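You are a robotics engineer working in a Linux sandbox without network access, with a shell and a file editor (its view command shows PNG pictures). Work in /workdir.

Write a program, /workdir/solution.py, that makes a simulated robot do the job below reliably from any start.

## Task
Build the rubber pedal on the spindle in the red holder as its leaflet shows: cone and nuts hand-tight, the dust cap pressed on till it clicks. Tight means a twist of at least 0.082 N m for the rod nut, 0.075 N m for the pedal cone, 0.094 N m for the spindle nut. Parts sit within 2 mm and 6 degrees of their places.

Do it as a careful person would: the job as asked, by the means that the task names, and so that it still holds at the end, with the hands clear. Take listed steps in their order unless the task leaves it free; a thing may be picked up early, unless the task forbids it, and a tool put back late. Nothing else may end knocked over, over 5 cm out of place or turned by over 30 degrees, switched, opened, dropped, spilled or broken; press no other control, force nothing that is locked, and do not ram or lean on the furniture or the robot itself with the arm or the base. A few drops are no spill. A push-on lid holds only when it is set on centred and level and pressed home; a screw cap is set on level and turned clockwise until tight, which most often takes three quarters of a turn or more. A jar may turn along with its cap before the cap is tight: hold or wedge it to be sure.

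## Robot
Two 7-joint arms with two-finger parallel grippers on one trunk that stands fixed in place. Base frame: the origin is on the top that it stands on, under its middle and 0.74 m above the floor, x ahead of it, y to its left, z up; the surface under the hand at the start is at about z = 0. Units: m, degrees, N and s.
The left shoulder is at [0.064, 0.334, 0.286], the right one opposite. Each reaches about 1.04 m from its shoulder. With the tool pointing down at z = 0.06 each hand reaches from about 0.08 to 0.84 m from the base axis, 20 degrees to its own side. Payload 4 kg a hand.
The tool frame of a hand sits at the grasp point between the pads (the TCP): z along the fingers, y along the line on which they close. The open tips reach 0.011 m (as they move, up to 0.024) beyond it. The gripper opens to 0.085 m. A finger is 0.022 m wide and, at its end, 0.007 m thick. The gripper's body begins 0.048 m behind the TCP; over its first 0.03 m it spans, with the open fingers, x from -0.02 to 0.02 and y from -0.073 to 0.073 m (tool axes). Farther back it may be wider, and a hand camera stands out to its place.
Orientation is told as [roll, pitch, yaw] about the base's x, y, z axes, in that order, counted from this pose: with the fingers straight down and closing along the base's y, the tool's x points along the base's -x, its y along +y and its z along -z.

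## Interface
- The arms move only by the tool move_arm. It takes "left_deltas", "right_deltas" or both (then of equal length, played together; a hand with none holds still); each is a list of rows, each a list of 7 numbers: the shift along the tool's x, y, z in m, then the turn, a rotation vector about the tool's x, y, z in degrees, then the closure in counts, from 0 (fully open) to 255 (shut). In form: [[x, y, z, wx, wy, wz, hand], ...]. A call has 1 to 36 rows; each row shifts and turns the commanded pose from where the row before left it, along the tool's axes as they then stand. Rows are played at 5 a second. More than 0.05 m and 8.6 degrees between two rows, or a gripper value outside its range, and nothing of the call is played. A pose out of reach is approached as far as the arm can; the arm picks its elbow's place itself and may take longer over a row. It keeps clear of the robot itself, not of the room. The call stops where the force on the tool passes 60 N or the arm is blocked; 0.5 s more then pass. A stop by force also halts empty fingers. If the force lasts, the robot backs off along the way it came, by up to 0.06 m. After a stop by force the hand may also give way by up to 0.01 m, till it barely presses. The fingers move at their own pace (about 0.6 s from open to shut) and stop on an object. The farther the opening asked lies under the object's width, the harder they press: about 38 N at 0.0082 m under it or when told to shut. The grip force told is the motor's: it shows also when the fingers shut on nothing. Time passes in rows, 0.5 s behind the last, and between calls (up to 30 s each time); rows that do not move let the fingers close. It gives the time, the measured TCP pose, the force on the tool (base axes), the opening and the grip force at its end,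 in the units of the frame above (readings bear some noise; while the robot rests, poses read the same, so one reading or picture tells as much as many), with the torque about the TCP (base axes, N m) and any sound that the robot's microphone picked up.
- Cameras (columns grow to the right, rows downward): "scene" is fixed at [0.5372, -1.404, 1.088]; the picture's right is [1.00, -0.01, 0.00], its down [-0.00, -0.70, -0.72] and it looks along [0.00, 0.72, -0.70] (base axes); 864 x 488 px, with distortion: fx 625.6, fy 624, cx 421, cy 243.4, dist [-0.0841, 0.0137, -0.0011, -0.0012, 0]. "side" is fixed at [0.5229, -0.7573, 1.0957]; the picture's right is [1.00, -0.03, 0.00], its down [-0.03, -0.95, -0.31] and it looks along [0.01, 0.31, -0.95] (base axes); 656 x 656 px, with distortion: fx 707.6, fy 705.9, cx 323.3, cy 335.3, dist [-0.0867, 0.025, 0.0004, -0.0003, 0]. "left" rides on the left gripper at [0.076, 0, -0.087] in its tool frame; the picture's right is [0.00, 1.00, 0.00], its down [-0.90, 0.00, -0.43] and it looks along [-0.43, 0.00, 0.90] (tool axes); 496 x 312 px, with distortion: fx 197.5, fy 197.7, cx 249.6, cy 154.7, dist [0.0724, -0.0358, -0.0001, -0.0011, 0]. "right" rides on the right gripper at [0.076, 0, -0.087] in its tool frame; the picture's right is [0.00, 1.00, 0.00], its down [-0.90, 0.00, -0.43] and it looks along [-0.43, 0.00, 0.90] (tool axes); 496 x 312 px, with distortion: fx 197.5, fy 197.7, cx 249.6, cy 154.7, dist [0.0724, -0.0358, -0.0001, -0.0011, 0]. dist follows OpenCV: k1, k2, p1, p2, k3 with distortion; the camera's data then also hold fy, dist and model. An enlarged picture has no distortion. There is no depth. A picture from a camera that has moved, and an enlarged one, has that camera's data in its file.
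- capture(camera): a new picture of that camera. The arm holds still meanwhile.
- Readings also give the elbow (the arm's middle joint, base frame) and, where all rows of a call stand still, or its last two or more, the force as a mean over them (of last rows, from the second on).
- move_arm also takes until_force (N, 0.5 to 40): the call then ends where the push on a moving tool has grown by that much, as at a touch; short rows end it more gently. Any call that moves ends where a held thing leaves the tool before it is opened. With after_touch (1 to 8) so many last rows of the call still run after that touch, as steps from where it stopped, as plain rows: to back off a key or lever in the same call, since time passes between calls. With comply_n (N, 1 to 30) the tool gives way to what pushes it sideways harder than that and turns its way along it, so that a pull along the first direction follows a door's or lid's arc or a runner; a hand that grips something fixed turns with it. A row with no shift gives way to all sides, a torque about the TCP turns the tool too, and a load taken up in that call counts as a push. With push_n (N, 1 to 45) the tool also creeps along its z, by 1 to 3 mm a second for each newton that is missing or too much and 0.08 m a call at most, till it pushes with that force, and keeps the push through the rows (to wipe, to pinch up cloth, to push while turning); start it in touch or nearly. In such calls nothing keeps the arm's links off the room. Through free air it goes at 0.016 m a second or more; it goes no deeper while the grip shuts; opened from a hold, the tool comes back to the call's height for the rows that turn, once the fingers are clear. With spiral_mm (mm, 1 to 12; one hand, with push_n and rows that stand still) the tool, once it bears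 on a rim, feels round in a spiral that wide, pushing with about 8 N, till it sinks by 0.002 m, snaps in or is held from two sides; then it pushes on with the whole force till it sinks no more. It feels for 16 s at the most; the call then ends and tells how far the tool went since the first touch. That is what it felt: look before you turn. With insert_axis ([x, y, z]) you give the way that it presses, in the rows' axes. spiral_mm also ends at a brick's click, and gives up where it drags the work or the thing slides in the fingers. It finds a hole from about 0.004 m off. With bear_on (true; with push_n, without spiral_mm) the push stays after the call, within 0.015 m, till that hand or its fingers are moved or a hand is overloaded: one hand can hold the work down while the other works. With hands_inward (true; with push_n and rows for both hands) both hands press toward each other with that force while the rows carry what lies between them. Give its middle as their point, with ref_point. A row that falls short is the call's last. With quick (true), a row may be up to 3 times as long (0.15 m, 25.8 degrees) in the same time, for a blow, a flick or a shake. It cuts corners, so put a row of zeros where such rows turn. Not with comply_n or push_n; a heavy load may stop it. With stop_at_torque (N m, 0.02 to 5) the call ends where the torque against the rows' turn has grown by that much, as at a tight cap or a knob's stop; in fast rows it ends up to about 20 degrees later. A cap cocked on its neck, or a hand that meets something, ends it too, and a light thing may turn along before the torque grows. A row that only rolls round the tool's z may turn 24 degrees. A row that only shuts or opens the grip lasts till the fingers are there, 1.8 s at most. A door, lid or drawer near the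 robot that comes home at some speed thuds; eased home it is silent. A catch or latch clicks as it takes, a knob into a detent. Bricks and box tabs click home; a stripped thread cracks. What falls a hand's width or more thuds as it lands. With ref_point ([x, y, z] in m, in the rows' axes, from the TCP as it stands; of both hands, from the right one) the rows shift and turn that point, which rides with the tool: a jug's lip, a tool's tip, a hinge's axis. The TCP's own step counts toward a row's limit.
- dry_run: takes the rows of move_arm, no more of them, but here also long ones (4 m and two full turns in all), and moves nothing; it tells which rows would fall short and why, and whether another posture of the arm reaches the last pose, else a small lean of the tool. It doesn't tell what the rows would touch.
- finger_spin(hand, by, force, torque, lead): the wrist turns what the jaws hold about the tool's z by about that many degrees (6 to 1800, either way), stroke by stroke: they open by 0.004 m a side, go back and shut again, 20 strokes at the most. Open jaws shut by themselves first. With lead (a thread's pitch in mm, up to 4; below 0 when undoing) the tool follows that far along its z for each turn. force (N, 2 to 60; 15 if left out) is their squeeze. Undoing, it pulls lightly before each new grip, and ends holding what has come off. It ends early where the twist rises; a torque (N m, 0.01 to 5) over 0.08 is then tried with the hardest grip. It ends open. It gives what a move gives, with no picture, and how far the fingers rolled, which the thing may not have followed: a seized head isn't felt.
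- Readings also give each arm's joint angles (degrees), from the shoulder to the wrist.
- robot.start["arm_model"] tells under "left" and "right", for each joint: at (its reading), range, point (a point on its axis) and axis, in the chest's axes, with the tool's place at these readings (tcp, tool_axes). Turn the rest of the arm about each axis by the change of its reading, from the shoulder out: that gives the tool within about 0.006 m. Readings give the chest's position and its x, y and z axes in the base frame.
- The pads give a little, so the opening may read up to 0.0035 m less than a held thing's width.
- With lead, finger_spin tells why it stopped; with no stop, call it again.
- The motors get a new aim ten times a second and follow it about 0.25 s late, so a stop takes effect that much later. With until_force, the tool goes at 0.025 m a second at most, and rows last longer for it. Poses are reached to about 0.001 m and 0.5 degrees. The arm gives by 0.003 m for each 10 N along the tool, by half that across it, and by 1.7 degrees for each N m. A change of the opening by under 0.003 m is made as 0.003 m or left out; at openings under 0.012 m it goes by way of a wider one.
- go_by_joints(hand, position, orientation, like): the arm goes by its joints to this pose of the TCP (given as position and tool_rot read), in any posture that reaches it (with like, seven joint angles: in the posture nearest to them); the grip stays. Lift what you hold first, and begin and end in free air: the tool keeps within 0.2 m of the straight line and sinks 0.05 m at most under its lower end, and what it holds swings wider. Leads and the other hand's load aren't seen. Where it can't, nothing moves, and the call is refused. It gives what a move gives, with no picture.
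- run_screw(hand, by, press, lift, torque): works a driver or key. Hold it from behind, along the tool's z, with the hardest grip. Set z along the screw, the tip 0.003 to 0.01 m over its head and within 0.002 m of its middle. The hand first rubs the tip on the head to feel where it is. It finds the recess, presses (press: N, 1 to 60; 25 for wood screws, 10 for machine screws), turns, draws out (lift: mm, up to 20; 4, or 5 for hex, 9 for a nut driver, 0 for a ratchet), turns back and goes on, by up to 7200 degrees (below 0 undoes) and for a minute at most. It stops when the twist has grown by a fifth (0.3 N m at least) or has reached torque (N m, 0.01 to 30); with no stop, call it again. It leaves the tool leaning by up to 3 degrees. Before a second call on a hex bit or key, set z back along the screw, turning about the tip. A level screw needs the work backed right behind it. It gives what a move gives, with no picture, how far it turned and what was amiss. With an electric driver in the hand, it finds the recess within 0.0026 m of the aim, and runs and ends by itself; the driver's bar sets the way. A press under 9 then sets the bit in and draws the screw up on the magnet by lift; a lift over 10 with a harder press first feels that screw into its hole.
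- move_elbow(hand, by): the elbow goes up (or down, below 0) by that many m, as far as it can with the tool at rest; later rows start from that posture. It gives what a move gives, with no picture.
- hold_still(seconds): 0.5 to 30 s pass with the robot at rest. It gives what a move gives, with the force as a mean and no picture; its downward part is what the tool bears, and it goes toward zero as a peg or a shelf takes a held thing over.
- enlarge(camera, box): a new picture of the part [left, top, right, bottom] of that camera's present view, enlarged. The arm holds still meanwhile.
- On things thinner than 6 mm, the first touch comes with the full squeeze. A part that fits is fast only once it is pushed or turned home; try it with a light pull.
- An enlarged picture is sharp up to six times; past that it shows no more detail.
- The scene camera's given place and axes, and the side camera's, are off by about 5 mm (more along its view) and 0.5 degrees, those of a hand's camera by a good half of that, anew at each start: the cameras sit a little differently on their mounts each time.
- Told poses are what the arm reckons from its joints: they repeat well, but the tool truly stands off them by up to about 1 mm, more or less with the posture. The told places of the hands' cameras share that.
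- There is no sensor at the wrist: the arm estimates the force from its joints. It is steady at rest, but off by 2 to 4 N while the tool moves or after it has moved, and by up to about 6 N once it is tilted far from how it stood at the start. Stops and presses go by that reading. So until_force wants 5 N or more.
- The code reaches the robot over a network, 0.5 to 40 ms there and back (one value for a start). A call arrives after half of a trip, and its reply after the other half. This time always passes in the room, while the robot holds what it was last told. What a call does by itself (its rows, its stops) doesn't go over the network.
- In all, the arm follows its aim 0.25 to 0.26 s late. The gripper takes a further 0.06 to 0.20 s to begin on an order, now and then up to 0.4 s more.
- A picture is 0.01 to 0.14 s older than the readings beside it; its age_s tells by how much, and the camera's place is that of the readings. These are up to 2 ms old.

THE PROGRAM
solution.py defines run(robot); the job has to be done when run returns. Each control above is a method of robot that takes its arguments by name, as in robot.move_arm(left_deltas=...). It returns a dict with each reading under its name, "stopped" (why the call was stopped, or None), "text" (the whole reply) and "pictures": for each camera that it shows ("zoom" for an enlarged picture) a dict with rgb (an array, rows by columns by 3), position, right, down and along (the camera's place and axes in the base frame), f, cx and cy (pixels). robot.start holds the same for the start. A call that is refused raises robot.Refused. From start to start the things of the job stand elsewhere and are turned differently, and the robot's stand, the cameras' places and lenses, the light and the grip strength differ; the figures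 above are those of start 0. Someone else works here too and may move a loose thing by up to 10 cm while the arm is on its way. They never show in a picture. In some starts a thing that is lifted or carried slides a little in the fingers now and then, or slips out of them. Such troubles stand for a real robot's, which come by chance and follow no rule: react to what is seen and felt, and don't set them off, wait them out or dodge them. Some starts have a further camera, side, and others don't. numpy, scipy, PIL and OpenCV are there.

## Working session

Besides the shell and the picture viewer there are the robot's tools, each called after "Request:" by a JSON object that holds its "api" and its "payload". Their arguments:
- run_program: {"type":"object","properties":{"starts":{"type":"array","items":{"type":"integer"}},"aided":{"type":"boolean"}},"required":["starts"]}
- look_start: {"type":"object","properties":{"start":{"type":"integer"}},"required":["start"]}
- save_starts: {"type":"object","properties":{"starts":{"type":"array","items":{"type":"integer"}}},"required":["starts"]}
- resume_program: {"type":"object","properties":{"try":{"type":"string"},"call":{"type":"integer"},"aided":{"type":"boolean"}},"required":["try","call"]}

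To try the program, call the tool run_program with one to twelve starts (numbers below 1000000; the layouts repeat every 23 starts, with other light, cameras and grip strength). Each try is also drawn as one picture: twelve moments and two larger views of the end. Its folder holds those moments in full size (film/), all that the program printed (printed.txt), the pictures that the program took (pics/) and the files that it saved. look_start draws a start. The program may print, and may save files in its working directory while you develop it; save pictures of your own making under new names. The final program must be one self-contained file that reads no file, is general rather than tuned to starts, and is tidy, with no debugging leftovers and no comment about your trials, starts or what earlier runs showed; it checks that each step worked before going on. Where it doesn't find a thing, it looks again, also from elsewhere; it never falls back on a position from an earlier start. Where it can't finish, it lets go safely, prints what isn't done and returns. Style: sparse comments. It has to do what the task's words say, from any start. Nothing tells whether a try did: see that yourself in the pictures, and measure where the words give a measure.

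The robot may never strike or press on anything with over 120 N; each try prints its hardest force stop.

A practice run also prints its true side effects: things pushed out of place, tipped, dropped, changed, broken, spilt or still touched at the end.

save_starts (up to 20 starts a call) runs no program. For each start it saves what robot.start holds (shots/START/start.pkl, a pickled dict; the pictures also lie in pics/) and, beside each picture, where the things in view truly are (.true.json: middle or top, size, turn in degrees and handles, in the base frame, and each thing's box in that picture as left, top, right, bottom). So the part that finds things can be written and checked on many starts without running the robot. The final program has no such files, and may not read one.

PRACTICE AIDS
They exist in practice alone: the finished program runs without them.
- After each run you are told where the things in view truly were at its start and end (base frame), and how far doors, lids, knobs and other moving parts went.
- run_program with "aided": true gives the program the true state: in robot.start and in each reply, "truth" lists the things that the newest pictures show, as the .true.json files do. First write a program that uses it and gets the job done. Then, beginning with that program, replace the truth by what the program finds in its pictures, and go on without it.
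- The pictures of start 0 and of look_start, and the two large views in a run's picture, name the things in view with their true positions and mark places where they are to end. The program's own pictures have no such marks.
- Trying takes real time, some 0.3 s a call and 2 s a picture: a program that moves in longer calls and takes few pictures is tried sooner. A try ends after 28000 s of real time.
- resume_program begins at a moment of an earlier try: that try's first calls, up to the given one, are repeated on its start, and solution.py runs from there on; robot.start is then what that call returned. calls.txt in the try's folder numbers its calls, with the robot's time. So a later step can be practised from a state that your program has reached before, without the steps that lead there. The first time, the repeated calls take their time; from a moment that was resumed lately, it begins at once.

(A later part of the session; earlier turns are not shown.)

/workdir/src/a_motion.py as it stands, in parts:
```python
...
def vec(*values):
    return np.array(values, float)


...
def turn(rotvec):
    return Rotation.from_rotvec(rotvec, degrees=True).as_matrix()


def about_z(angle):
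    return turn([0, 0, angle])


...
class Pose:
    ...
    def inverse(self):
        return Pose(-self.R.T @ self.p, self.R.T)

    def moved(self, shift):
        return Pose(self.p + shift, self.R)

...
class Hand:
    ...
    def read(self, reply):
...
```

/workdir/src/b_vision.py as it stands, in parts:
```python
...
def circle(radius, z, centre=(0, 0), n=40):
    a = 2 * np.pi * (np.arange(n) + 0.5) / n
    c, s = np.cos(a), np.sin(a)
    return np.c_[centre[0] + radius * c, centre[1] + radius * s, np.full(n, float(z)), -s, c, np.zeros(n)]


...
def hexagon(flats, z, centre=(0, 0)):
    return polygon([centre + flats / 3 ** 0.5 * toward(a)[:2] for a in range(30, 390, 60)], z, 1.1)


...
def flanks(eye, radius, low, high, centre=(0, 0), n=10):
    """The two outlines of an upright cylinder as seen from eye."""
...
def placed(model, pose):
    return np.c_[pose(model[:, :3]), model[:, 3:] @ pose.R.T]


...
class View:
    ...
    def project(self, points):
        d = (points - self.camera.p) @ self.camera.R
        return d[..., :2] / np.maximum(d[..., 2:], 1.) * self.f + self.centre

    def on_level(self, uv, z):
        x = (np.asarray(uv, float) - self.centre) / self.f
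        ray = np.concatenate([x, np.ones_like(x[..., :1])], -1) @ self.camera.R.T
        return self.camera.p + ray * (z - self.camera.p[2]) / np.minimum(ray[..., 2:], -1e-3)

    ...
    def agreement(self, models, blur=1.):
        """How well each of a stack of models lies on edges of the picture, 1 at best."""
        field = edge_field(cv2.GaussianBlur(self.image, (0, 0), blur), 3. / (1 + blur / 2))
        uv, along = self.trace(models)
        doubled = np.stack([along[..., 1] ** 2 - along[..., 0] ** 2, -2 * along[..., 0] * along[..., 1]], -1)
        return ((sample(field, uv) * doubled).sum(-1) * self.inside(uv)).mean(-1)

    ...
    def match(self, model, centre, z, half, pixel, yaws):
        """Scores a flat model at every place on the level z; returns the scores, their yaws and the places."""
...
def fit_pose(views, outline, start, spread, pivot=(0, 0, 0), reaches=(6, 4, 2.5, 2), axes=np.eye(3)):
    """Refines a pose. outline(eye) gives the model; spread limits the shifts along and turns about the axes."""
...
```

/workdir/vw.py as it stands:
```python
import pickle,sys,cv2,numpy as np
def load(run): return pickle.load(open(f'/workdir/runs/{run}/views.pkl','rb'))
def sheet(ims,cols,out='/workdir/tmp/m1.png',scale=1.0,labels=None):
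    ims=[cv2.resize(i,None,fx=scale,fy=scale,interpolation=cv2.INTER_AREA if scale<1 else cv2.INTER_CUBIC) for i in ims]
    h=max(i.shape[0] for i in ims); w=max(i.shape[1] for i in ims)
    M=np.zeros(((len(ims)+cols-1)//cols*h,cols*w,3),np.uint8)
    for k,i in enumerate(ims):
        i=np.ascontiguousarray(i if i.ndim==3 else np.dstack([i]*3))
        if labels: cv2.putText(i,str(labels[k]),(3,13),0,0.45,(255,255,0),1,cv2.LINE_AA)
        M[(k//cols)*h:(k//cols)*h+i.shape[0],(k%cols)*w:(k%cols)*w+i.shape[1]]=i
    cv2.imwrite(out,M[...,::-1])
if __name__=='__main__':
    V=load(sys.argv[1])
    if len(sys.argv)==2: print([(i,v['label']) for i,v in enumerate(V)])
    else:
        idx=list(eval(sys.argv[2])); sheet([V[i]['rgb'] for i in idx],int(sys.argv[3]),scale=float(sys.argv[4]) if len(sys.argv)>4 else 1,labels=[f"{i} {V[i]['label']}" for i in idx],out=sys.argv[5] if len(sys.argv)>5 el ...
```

View /workdir/tmp/m1.png

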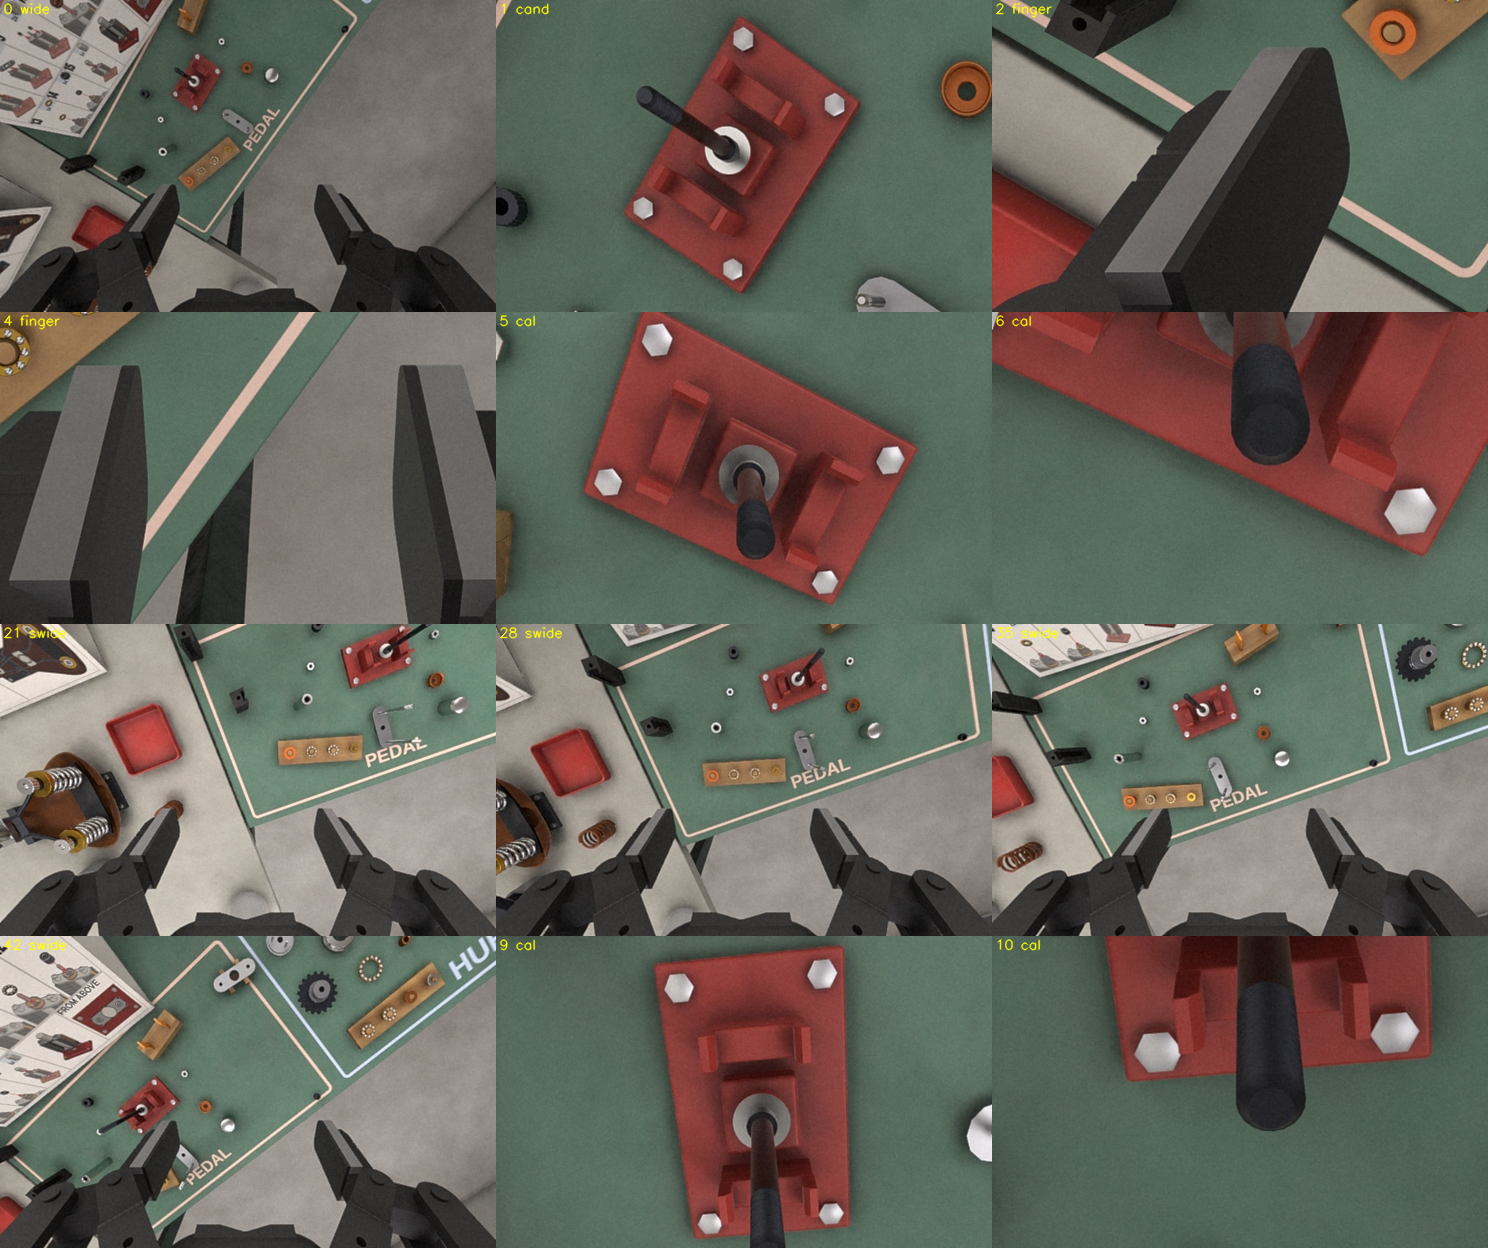

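View /workdir/tmp/m2.png

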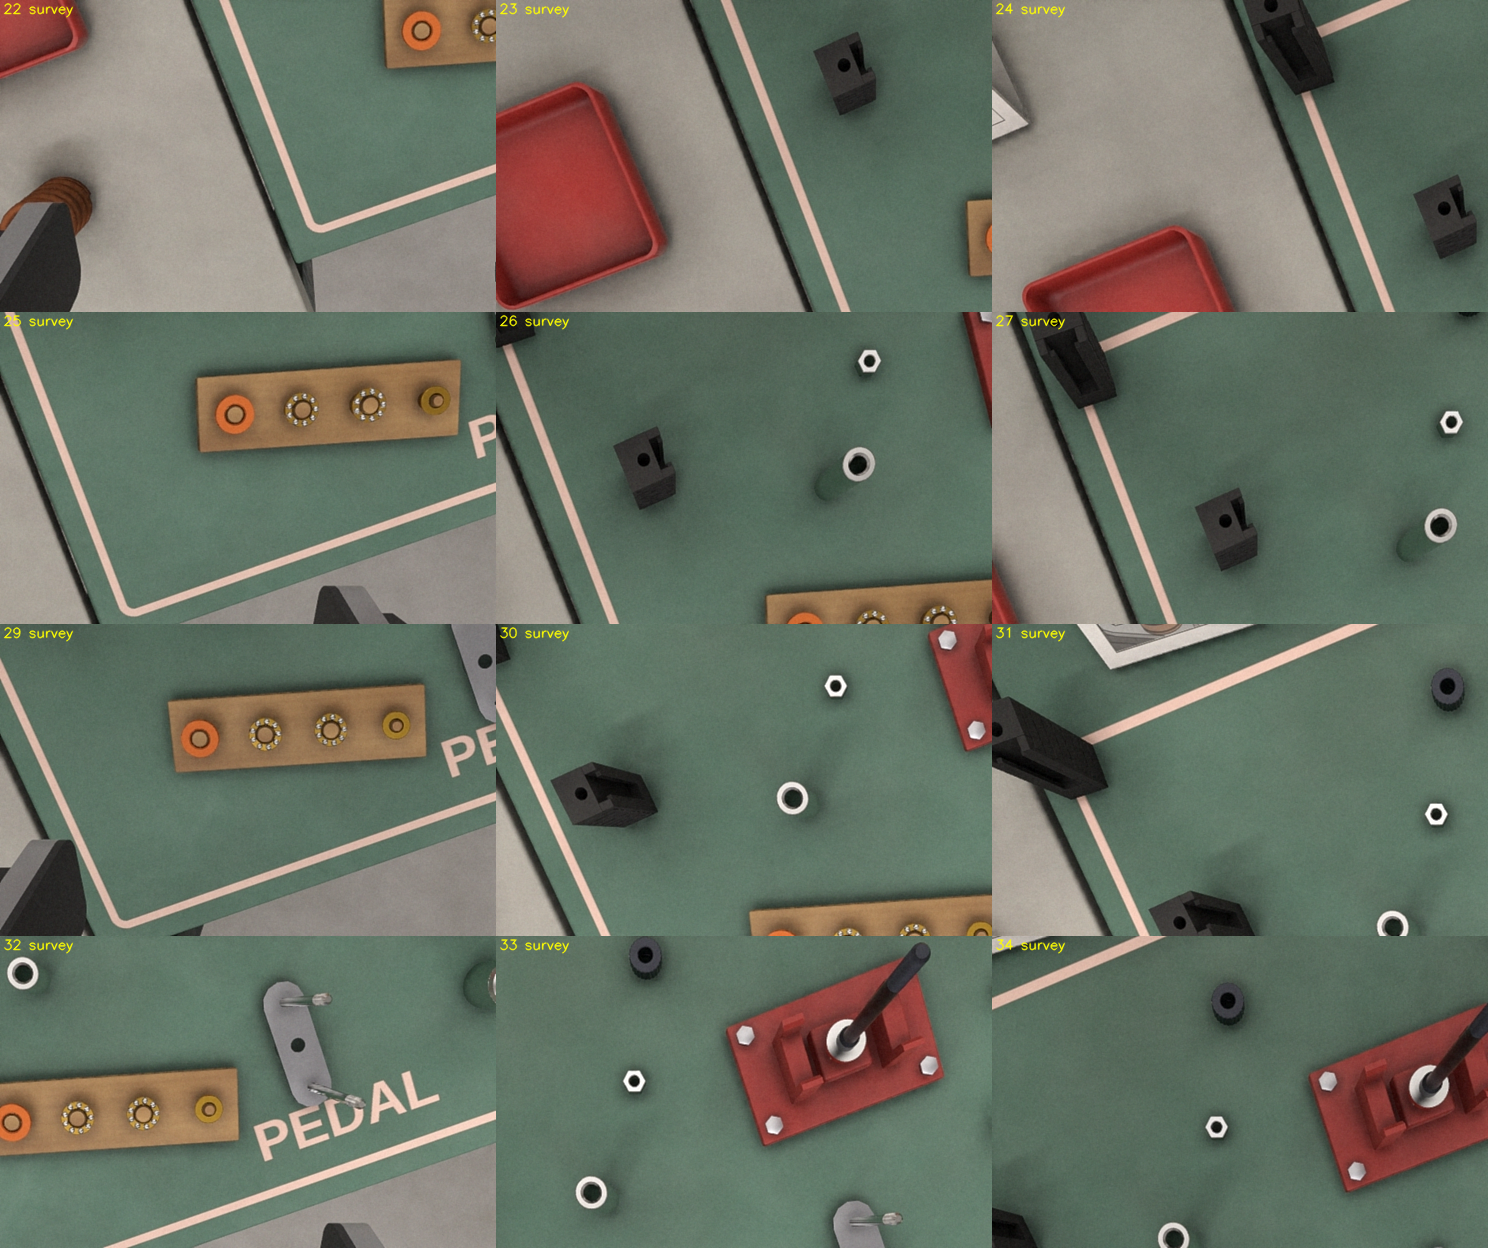

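```bash
cd /workdir && python3 vw.py 006_start0
```

```text
[(0, 'finger0_-1'), (1, 'finger0_1'), (2, 'finger255_0'), (3, 'holder'), (4, 'tip'), (5, 'holder'), (6, 'tip'), (7, 'holder'), (8, 'tip'), (9, 'holder'), (10, 'tip'), (11, 'holder'), (12, 'tip'), (13, 'holder'), (14, 'tip'), (15, 'holder'), (16, 'tip'), (17, 'holder'), (18, 'tip'), (19, 'holder'), (20, 'tip'), (21, 'holder'), (22, 'tip'), (23, 'dust seal'), (24, 'dust seal'), (25, 'pedal ball race'), (26, 'pedal ball race'), (27, 'pedal ball race'), (28, 'inner plate'), (29, 'inner plate'), (30, 'inner plate'), (31, 'pedal barrel'), (32, 'pedal barrel'), (33, 'pedal barrel'), (34, 'tread block'), (35, 'tread block'), (36, 'tread block'), (37, 'tread block'), (38, 'tread block'), (39, 'tread block'), (40, 'pedal reflector'), (41, 'pedal reflector'), (42, 'pedal reflector'), (43, 'pedal reflector'), (44, 'pedal reflector'), (45, 'pedal reflector'), (46, 'outer plate'), (47, 'outer plate'), (48, 'outer plate'), (49, 'race cup'), (50, 'race cup'), (51, 'race cup'), (52, 'pedal ball race'), (53, 'pedal ball race'), (54, 'pedal ball race'), (55, 'brass washer'), (56, 'brass washer'), (57, 'brass washer'), (58, 'rod nut'), (59, 'rod nut'), (60, 'rod nut'), (61, 'rod nut'), (62, 'pedal cone'), (63, 'pedal cone'), (64, 'cap'), (65, 'cap'), (66, 'cap'), (67, 'hand'), (68, 'hand'), (69, 'hand'), (70, 'hand'), (71, 'hand'), (72, 'hand')]
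```

```bash
cd /workdir && python3 vw.py 006_start0 "[23,24,25,26,28,29,31,32,34,35,40,41,42,46,47,49,50,55,56,58,59,62,63,64,65,66,67,69]" 4 0.8 tmp/m1.png
```

```text
(no output)
```

View /workdir/tmp/m1.png

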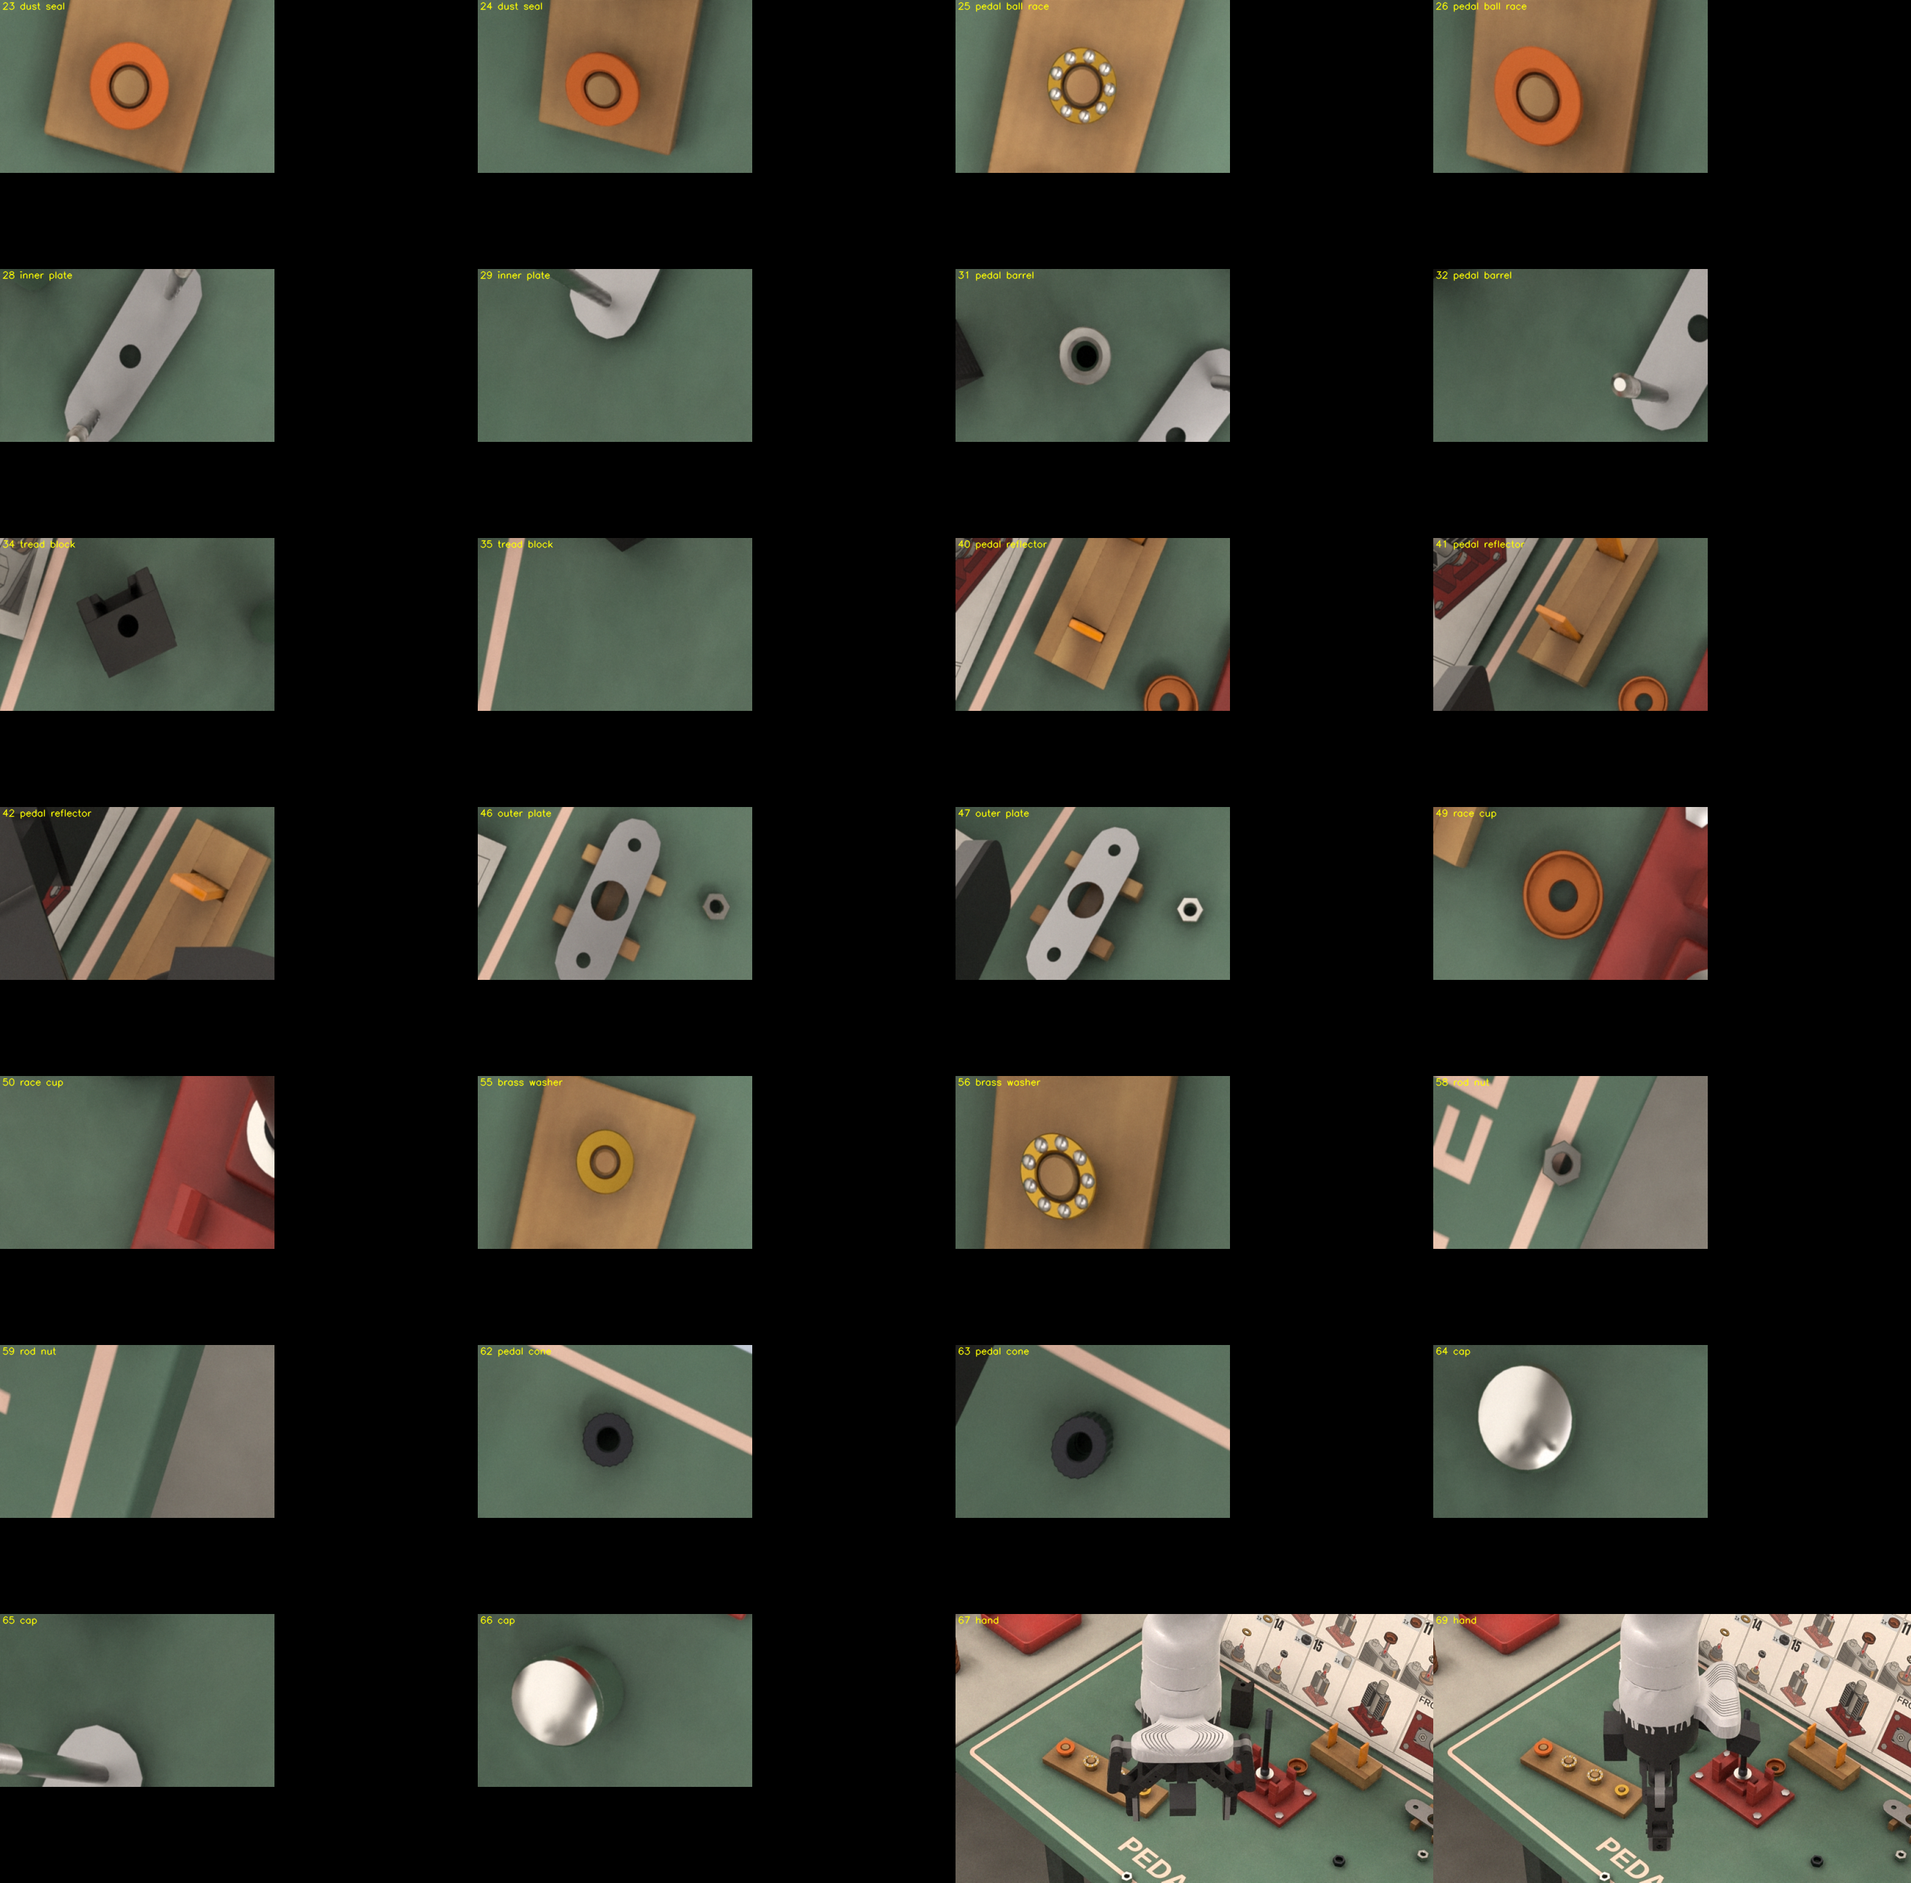

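```bash
cd /workdir && cat > exp/off.py <<'EOF'
# offline helpers
import pickle, sys, numpy as np, cv2
sys.path.insert(0,'/workdir')
from vw import sheet
def source(*names):
    return ''.join(open(f'/workdir/src/{n}.py').read() for n in names)
np.set_printoptions(suppress=True,precision=2,linewidth=200)
def views(G,run,corr=None):
    out=[]
    for i,d in enumerate(pickle.load(open(f'/workdir/runs/{run}/views.pkl','rb'))):
        v=G['View'](d,G['Pose'](d['p'],d['R']),corr or G['Pose'](d['cp'],d['cR'])); v.label=d['label']; v.gap=d['gap']; v.n=i; v.q=d['q']; out.append(v)
    return out
def extra(run): return pickle.load(open(f'/workdir/runs/{run}/extra.pkl','rb'))
def draw(v,*models,scale=1):
    im=cv2.resize(v.rgb,None,fx=scale,fy=scale,interpolation=cv2.INTER_CUBIC)
    for m,c in zip(models,[(0,255,0),(0,200,255),(255,0,255),(255,255,0)]*3):
        for u in v.project(m[:,:3]):
            u=(u+0.5)*scale-0.5
            if np.all(np.abs(u)<5000): cv2.circle(im,(int(u[0]*16),int(u[1]*16)),14,c,-1,cv2.LINE_AA,4)
    return im
EOF
cat > tmp/t1.py <<'EOF'
from exp.off import *
exec(source('a_motion','b_vision'))
from scipy.optimize import least_squares
BOLTS=np.array([(i*49.,j*27.,11.) for i in(-1,1) for j in(-1,1)])
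HOLDER=np.vstack([hexagon(9.85,0,b[:2]) for b in BOLTS])
def locate(v,model,centre,z,half,pixel,yaws):
    s,y,P=v.match(model,centre,z,(half,half),pixel,yaws); i=np.unravel_index(s.argmax(),s.shape); return Pose(P[i],about_z(y[i])),s[i]
for run in sys.argv[1:]:
    V=views(globals(),run); e=extra(run); H,yaw=e['H'],e['yaw']
    C=[v for v in V if v.label=='cal']; S=[]; ims=[]
    for v,t in zip(C[::2],C[1::2]):
        p,s=locate(v,HOLDER,H,11,12,0.5,[yaw-1.5,yaw,yaw+1.5]); p,sh=fit_pose([v],lambda e:HOLDER,p,[2,2,4,2,2,2])
        S+=[(v,b,v.project(p(b*[1,1,0]))) for b in BOLTS]
        tip=np.vstack([circle(2.6,0)])
        def top(eye): 
            c=circle(4,-1.4); return np.vstack([tip,c[(c[:,:2]@eye[:2]<0.2*np.linalg.norm(eye[:2])*4)],flanks(eye,4,-15,-2)])
        g=Pose(p.p*[1,1,0]+[0,0,141]); 
        g.p[:2]+=(t.on_level(t.project(p.p),11)-p.p)[:2]
        sh_=np.array([[a,b,0] for a in np.arange(-4,4.1,.25) for b in np.arange(-4,4.1,.25)])
        m=placed(top(g.inverse()(t.camera.p)),g); A=t.agreement(m[None]+np.c_[sh_,0*sh_][:,None],1.5); g=g.moved(sh_[A.argmax()])
        q,sh2=fit_pose([t],top,g,[1,1,1,.1,.1,0]); 
        print(round(s,2),round(sh,2),p.p,round(A.max(),2),round(sh2,2),q.p)
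        S.append((t,vec(0,0,141),t.project(q.p))); ims.append(draw(t,placed(top(q.inverse()(t.camera.p)),q)))
    sheet(ims,4,scale=.8)
    def res(x):
        corr=Pose(x[:3],turn(x[3:6])); base=Pose(H+[x[6],x[7],x[9]],about_z(yaw+x[8])); r=[]
        for v,b,uv in S:
            v.camera=v.told@corr; P=base(b+(b[2]>100)*x[10:13]); r.append((v.project(P)-uv)*np.linalg.norm(P-v.camera.p)/v.f/(0.3 if b[2]<100 else .2))
        return np.r_[np.ravel(r),x/[3,3,3,.4,.4,.4,10,10,3,.3,.3,.3,1]]
    o=least_squares(res,np.zeros(13),loss='soft_l1'); print(o.x); print('sd',np.sqrt(np.diag(np.linalg.inv(o.jac.T@o.jac))))
    print((o.fun[:-13].reshape(-1,10)*.3))
EOF
PYTHONPATH=. python3 tmp/t1.py 007_start1 007_start2
```

```text
Traceback (most recent call last):
  File "/workdir/tmp/t1.py", line 1, in <module>
    from exp.off import *
  File "/workdir/exp/off.py", line 2, in <module>
    import pickle, sys, numpy as np, cv2
ModuleNotFoundError: No module named 'cv2'
```

View /workdir/tmp/m1.png

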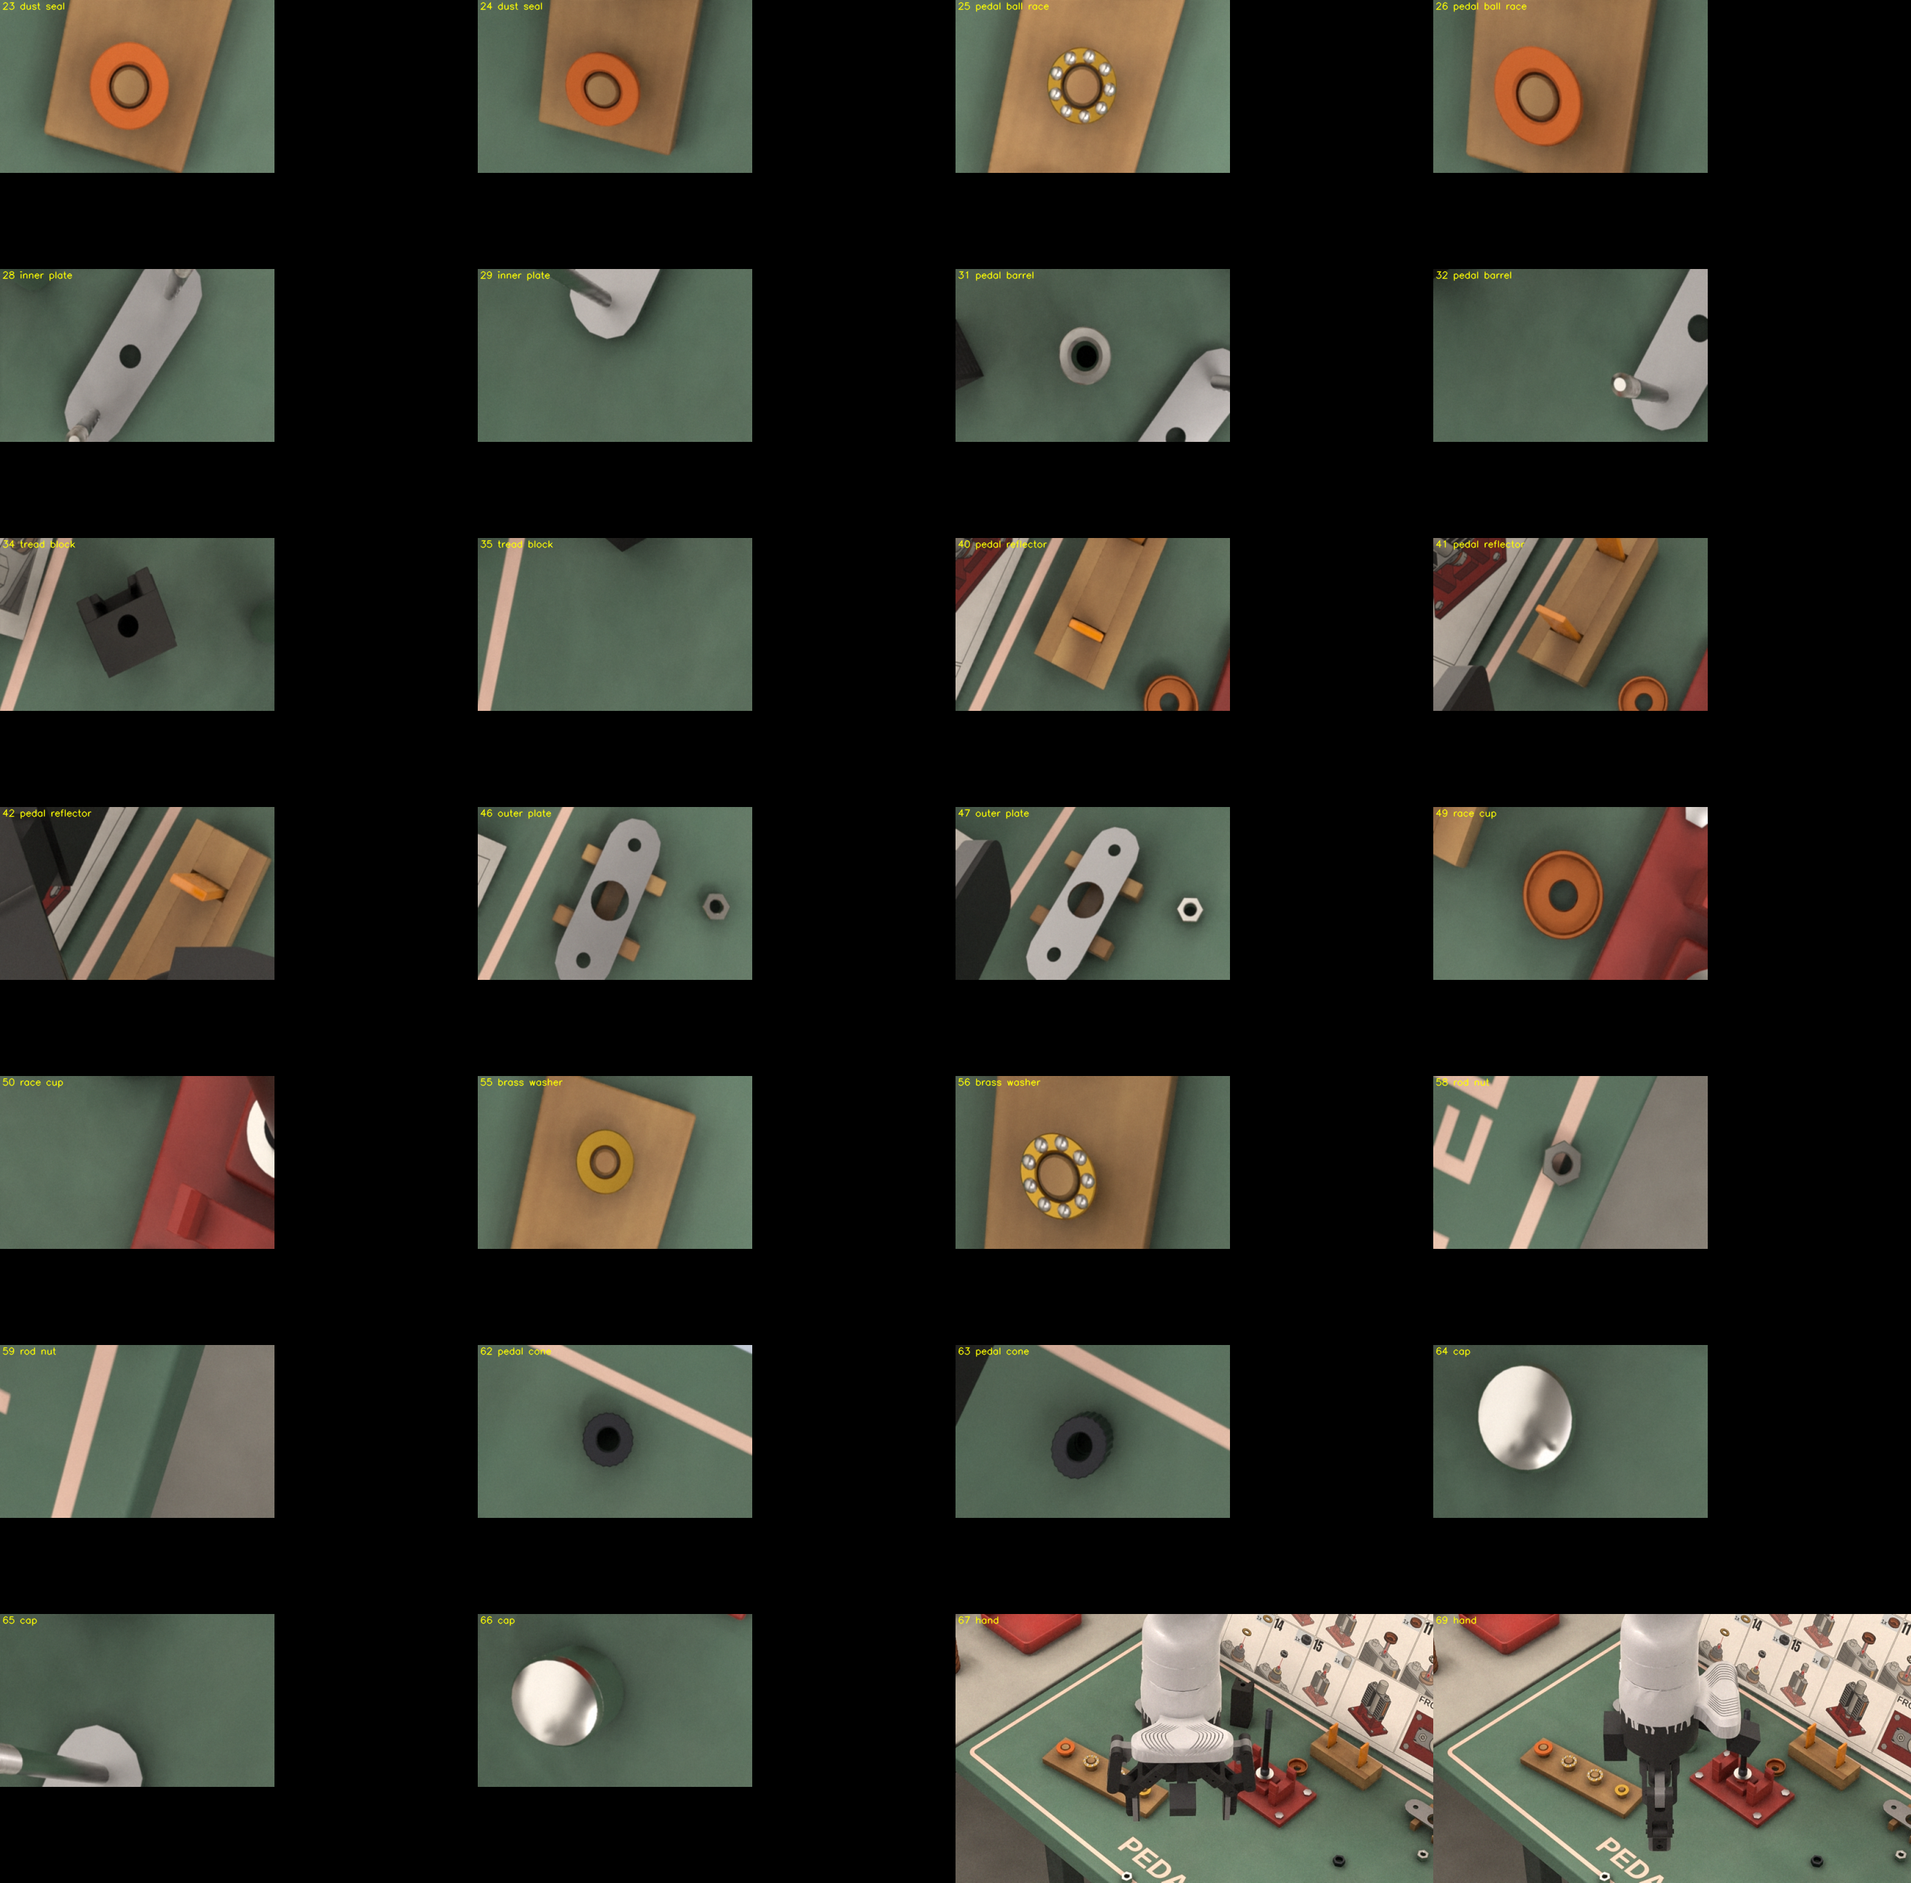

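```bash
cd /workdir && cat > py <<'EOF'
#!/bin/bash
PYTHONPATH=/workdir:$PYTHONPATH exec python3 "$@"
EOF
chmod +x py; ./py tmp/t1.py 007_start1 007_start2
```

```text
0.84 1.0 [ 658.85 -320.32   13.03] 0.79 0.87 [ 658.53 -319.82  140.58]
0.86 1.0 [ 658.87 -319.44   13.29] 0.95 1.0 [ 658.7  -318.8   140.77]
0.87 0.98 [ 660.82 -318.76   12.5 ] 0.74 0.59 [ 660.3  -318.62  140.46]
0.83 1.0 [ 660.26 -316.98   13.53] 0.94 1.0 [ 659.5  -316.82  140.91]
0.86 0.99 [ 661.17 -316.35   13.01] 0.9 0.98 [ 660.25 -316.42  140.75]
0.87 1.0 [ 659.05 -315.84   12.71] 0.87 0.76 [ 658.48 -315.9   140.89]
0.86 1.0 [ 658.04 -315.91   13.48] 0.95 1.0 [ 657.62 -316.34  140.91]
0.86 1.0 [ 656.65 -315.79   13.17] 0.86 0.88 [ 656.67 -316.14  140.96]
[ 1.03  0.49  2.03 -0.23 -0.02  0.25 -3.94 -1.81 -1.06  0.47 -0.26 -0.15 -2.09]
sd [0.19 0.21 0.22 0.05 0.05 0.06 0.06 0.06 0.09 0.27 0.11 0.1  0.52]
[[-0.12 -0.11 -0.15 -0.14 -0.16 -0.15 -0.12 -0.15 -0.15  0.12]
 [-0.09 -0.01 -0.12  0.07 -0.24  0.01 -0.21  0.07 -0.37 -0.08]
 [ 0.09  0.    0.03  0.01  0.08 -0.11 -0.04 -0.08  0.15  0.5 ]
 [ 0.15  0.17  0.12  0.12  0.19  0.14  0.18  0.17  0.13  0.  ]
 [ 0.01  0.31  0.04  0.28  0.04  0.41  0.11  0.43  0.17  0.27]
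 [-0.4  -0.23 -0.51 -0.33 -0.28 -0.39 -0.33 -0.46 -0.02 -0.25]
 [ 0.13 -0.    0.13 -0.03  0.14 -0.03  0.13 -0.01  0.07 -0.04]
 [ 0.07 -0.01  0.09 -0.05  0.12 -0.17  0.04 -0.15  0.12 -0.04]]
0.87 1.0 [ 661.17 -316.76   12.12] 0.82 0.78 [ 660.33 -316.22  140.49]
0.88 1.0 [ 660.69 -316.39   10.35] 0.94 0.97 [ 660.09 -315.67  140.62]
0.88 0.98 [ 658.42 -315.11   11.93] 0.77 0.58 [ 657.93 -315.68  140.54]
0.88 1.0 [ 655.98 -315.75   10.55] 0.91 0.8 [ 654.73 -315.87  140.64]
0.88 1.0 [ 655.74 -315.82   12.25] 0.87 0.98 [ 655.13 -316.39  140.65]
0.89 1.0 [ 654.74 -318.86   11.83] 0.86 0.71 [ 655.03 -318.97  140.76]
0.89 1.0 [ 655.07 -319.88   10.58] 0.94 1.0 [ 655.31 -320.21  140.78]
0.89 1.0 [ 656.01 -321.33   12.19] 0.77 0.63 [ 656.59 -321.06  140.59]
[ 1.1  -3.45 -0.44 -0.18  0.23  0.22  1.44 -3.29 -0.96  0.   -0.26 -0.02 -2.54]
sd [0.18 0.21 0.19 0.05 0.04 0.06 0.06 0.06 0.08 0.2  0.1  0.09 0.47]
[[-0.07 -0.08 -0.11 -0.11 -0.05 -0.15 -0.04 -0.19 -0.16 -0.11]
 [-0.02 -0.01  0.03  0.02 -0.04  0.08 -0.01  0.08  0.04 -0.07]
 [ 0.01  0.1   0.04  0.1   0.08  0.19  0.09  0.16  0.04  0.46]
 [-0.05 -0.12 -0.04 -0.11 -0.1  -0.05 -0.05 -0.03 -0.1  -0.05]
 [ 0.05  0.01  0.05  0.01 -0.03  0.06  0.06  0.12 -0.03 -0.01]
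 [-0.03  0.07 -0.05  0.03 -0.02 -0.06  0.   -0.    0.18 -0.17]
 [ 0.03  0.09  0.03  0.06  0.05  0.03  0.03  0.06 -0.02  0.1 ]
 [ 0.07 -0.05  0.1  -0.07  0.08 -0.19  0.01 -0.17 -0.01  0.06]]
```

```bash
cd /workdir && cat > tmp/t2.py <<'EOF'
from exp.off import *
exec(source('a_motion','b_vision'))
V=pickle.load(open('runs/006_start0/views.pkl','rb'))
print(V[67].keys())
for i in range(67,73): print(i,{k:(np.round(v,3) if k not in('rgb',) and not isinstance(v,str) else None) for k,v in V[i].items() if k in('p','gap','R','position','f')})
EOF
./py tmp/t2.py; python3 vw.py 006_start0 "range(67,73)" 3 0.75 tmp/m1.png
```

```text
dict_keys(['position', 'right', 'down', 'along', 'f', 'cx', 'cy', 'age_s', 'rgb', 'label', 'side', 'p', 'R', 'gap'])
67 {'position': array([ 0.54, -1.4 ,  1.09]), 'f': np.float64(2113.4), 'p': array([ 0.55, -0.6 ,  0.2 ]), 'R': array([[ 0.01, -1.  ,  0.  ],
       [-1.  , -0.01,  0.  ],
       [-0.  , -0.  , -1.  ]]), 'gap': np.float64(0.085)}
68 {'position': array([ 0.54, -1.4 ,  1.09]), 'f': np.float64(2113.4), 'p': array([ 0.55, -0.6 ,  0.2 ]), 'R': array([[ 0.01, -1.  ,  0.  ],
       [-1.  , -0.01,  0.  ],
       [-0.  , -0.  , -1.  ]]), 'gap': np.float64(0.025)}
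69 {'position': array([ 0.54, -1.4 ,  1.09]), 'f': np.float64(2114.6), 'p': array([ 0.55, -0.6 ,  0.2 ]), 'R': array([[ 1., -0., -0.],
       [-0., -1., -0.],
       [-0.,  0., -1.]]), 'gap': np.float64(0.085)}
70 {'position': array([ 0.54, -1.4 ,  1.09]), 'f': np.float64(2114.6), 'p': array([ 0.55, -0.6 ,  0.2 ]), 'R': array([[ 1., -0., -0.],
       [-0., -1., -0.],
       [-0.,  0., -1.]]), 'gap': np.float64(0.025)}
71 {'position': array([ 0.54, -1.4 ,  1.09]), 'f': np.float64(2114.6), 'p': array([ 0.55, -0.6 ,  0.2 ]), 'R': array([[-0.,  1.,  0.],
       [ 1.,  0., -0.],
       [-0.,  0., -1.]]), 'gap': np.float64(0.085)}
72 {'position': array([ 0.54, -1.4 ,  1.09]), 'f': np.float64(2114.6), 'p': array([ 0.55, -0.6 ,  0.2 ]), 'R': array([[-0.,  1.,  0.],
       [ 1.,  0., -0.],
       [-0.,  0., -1.]]), 'gap': np.float64(0.025)}
```

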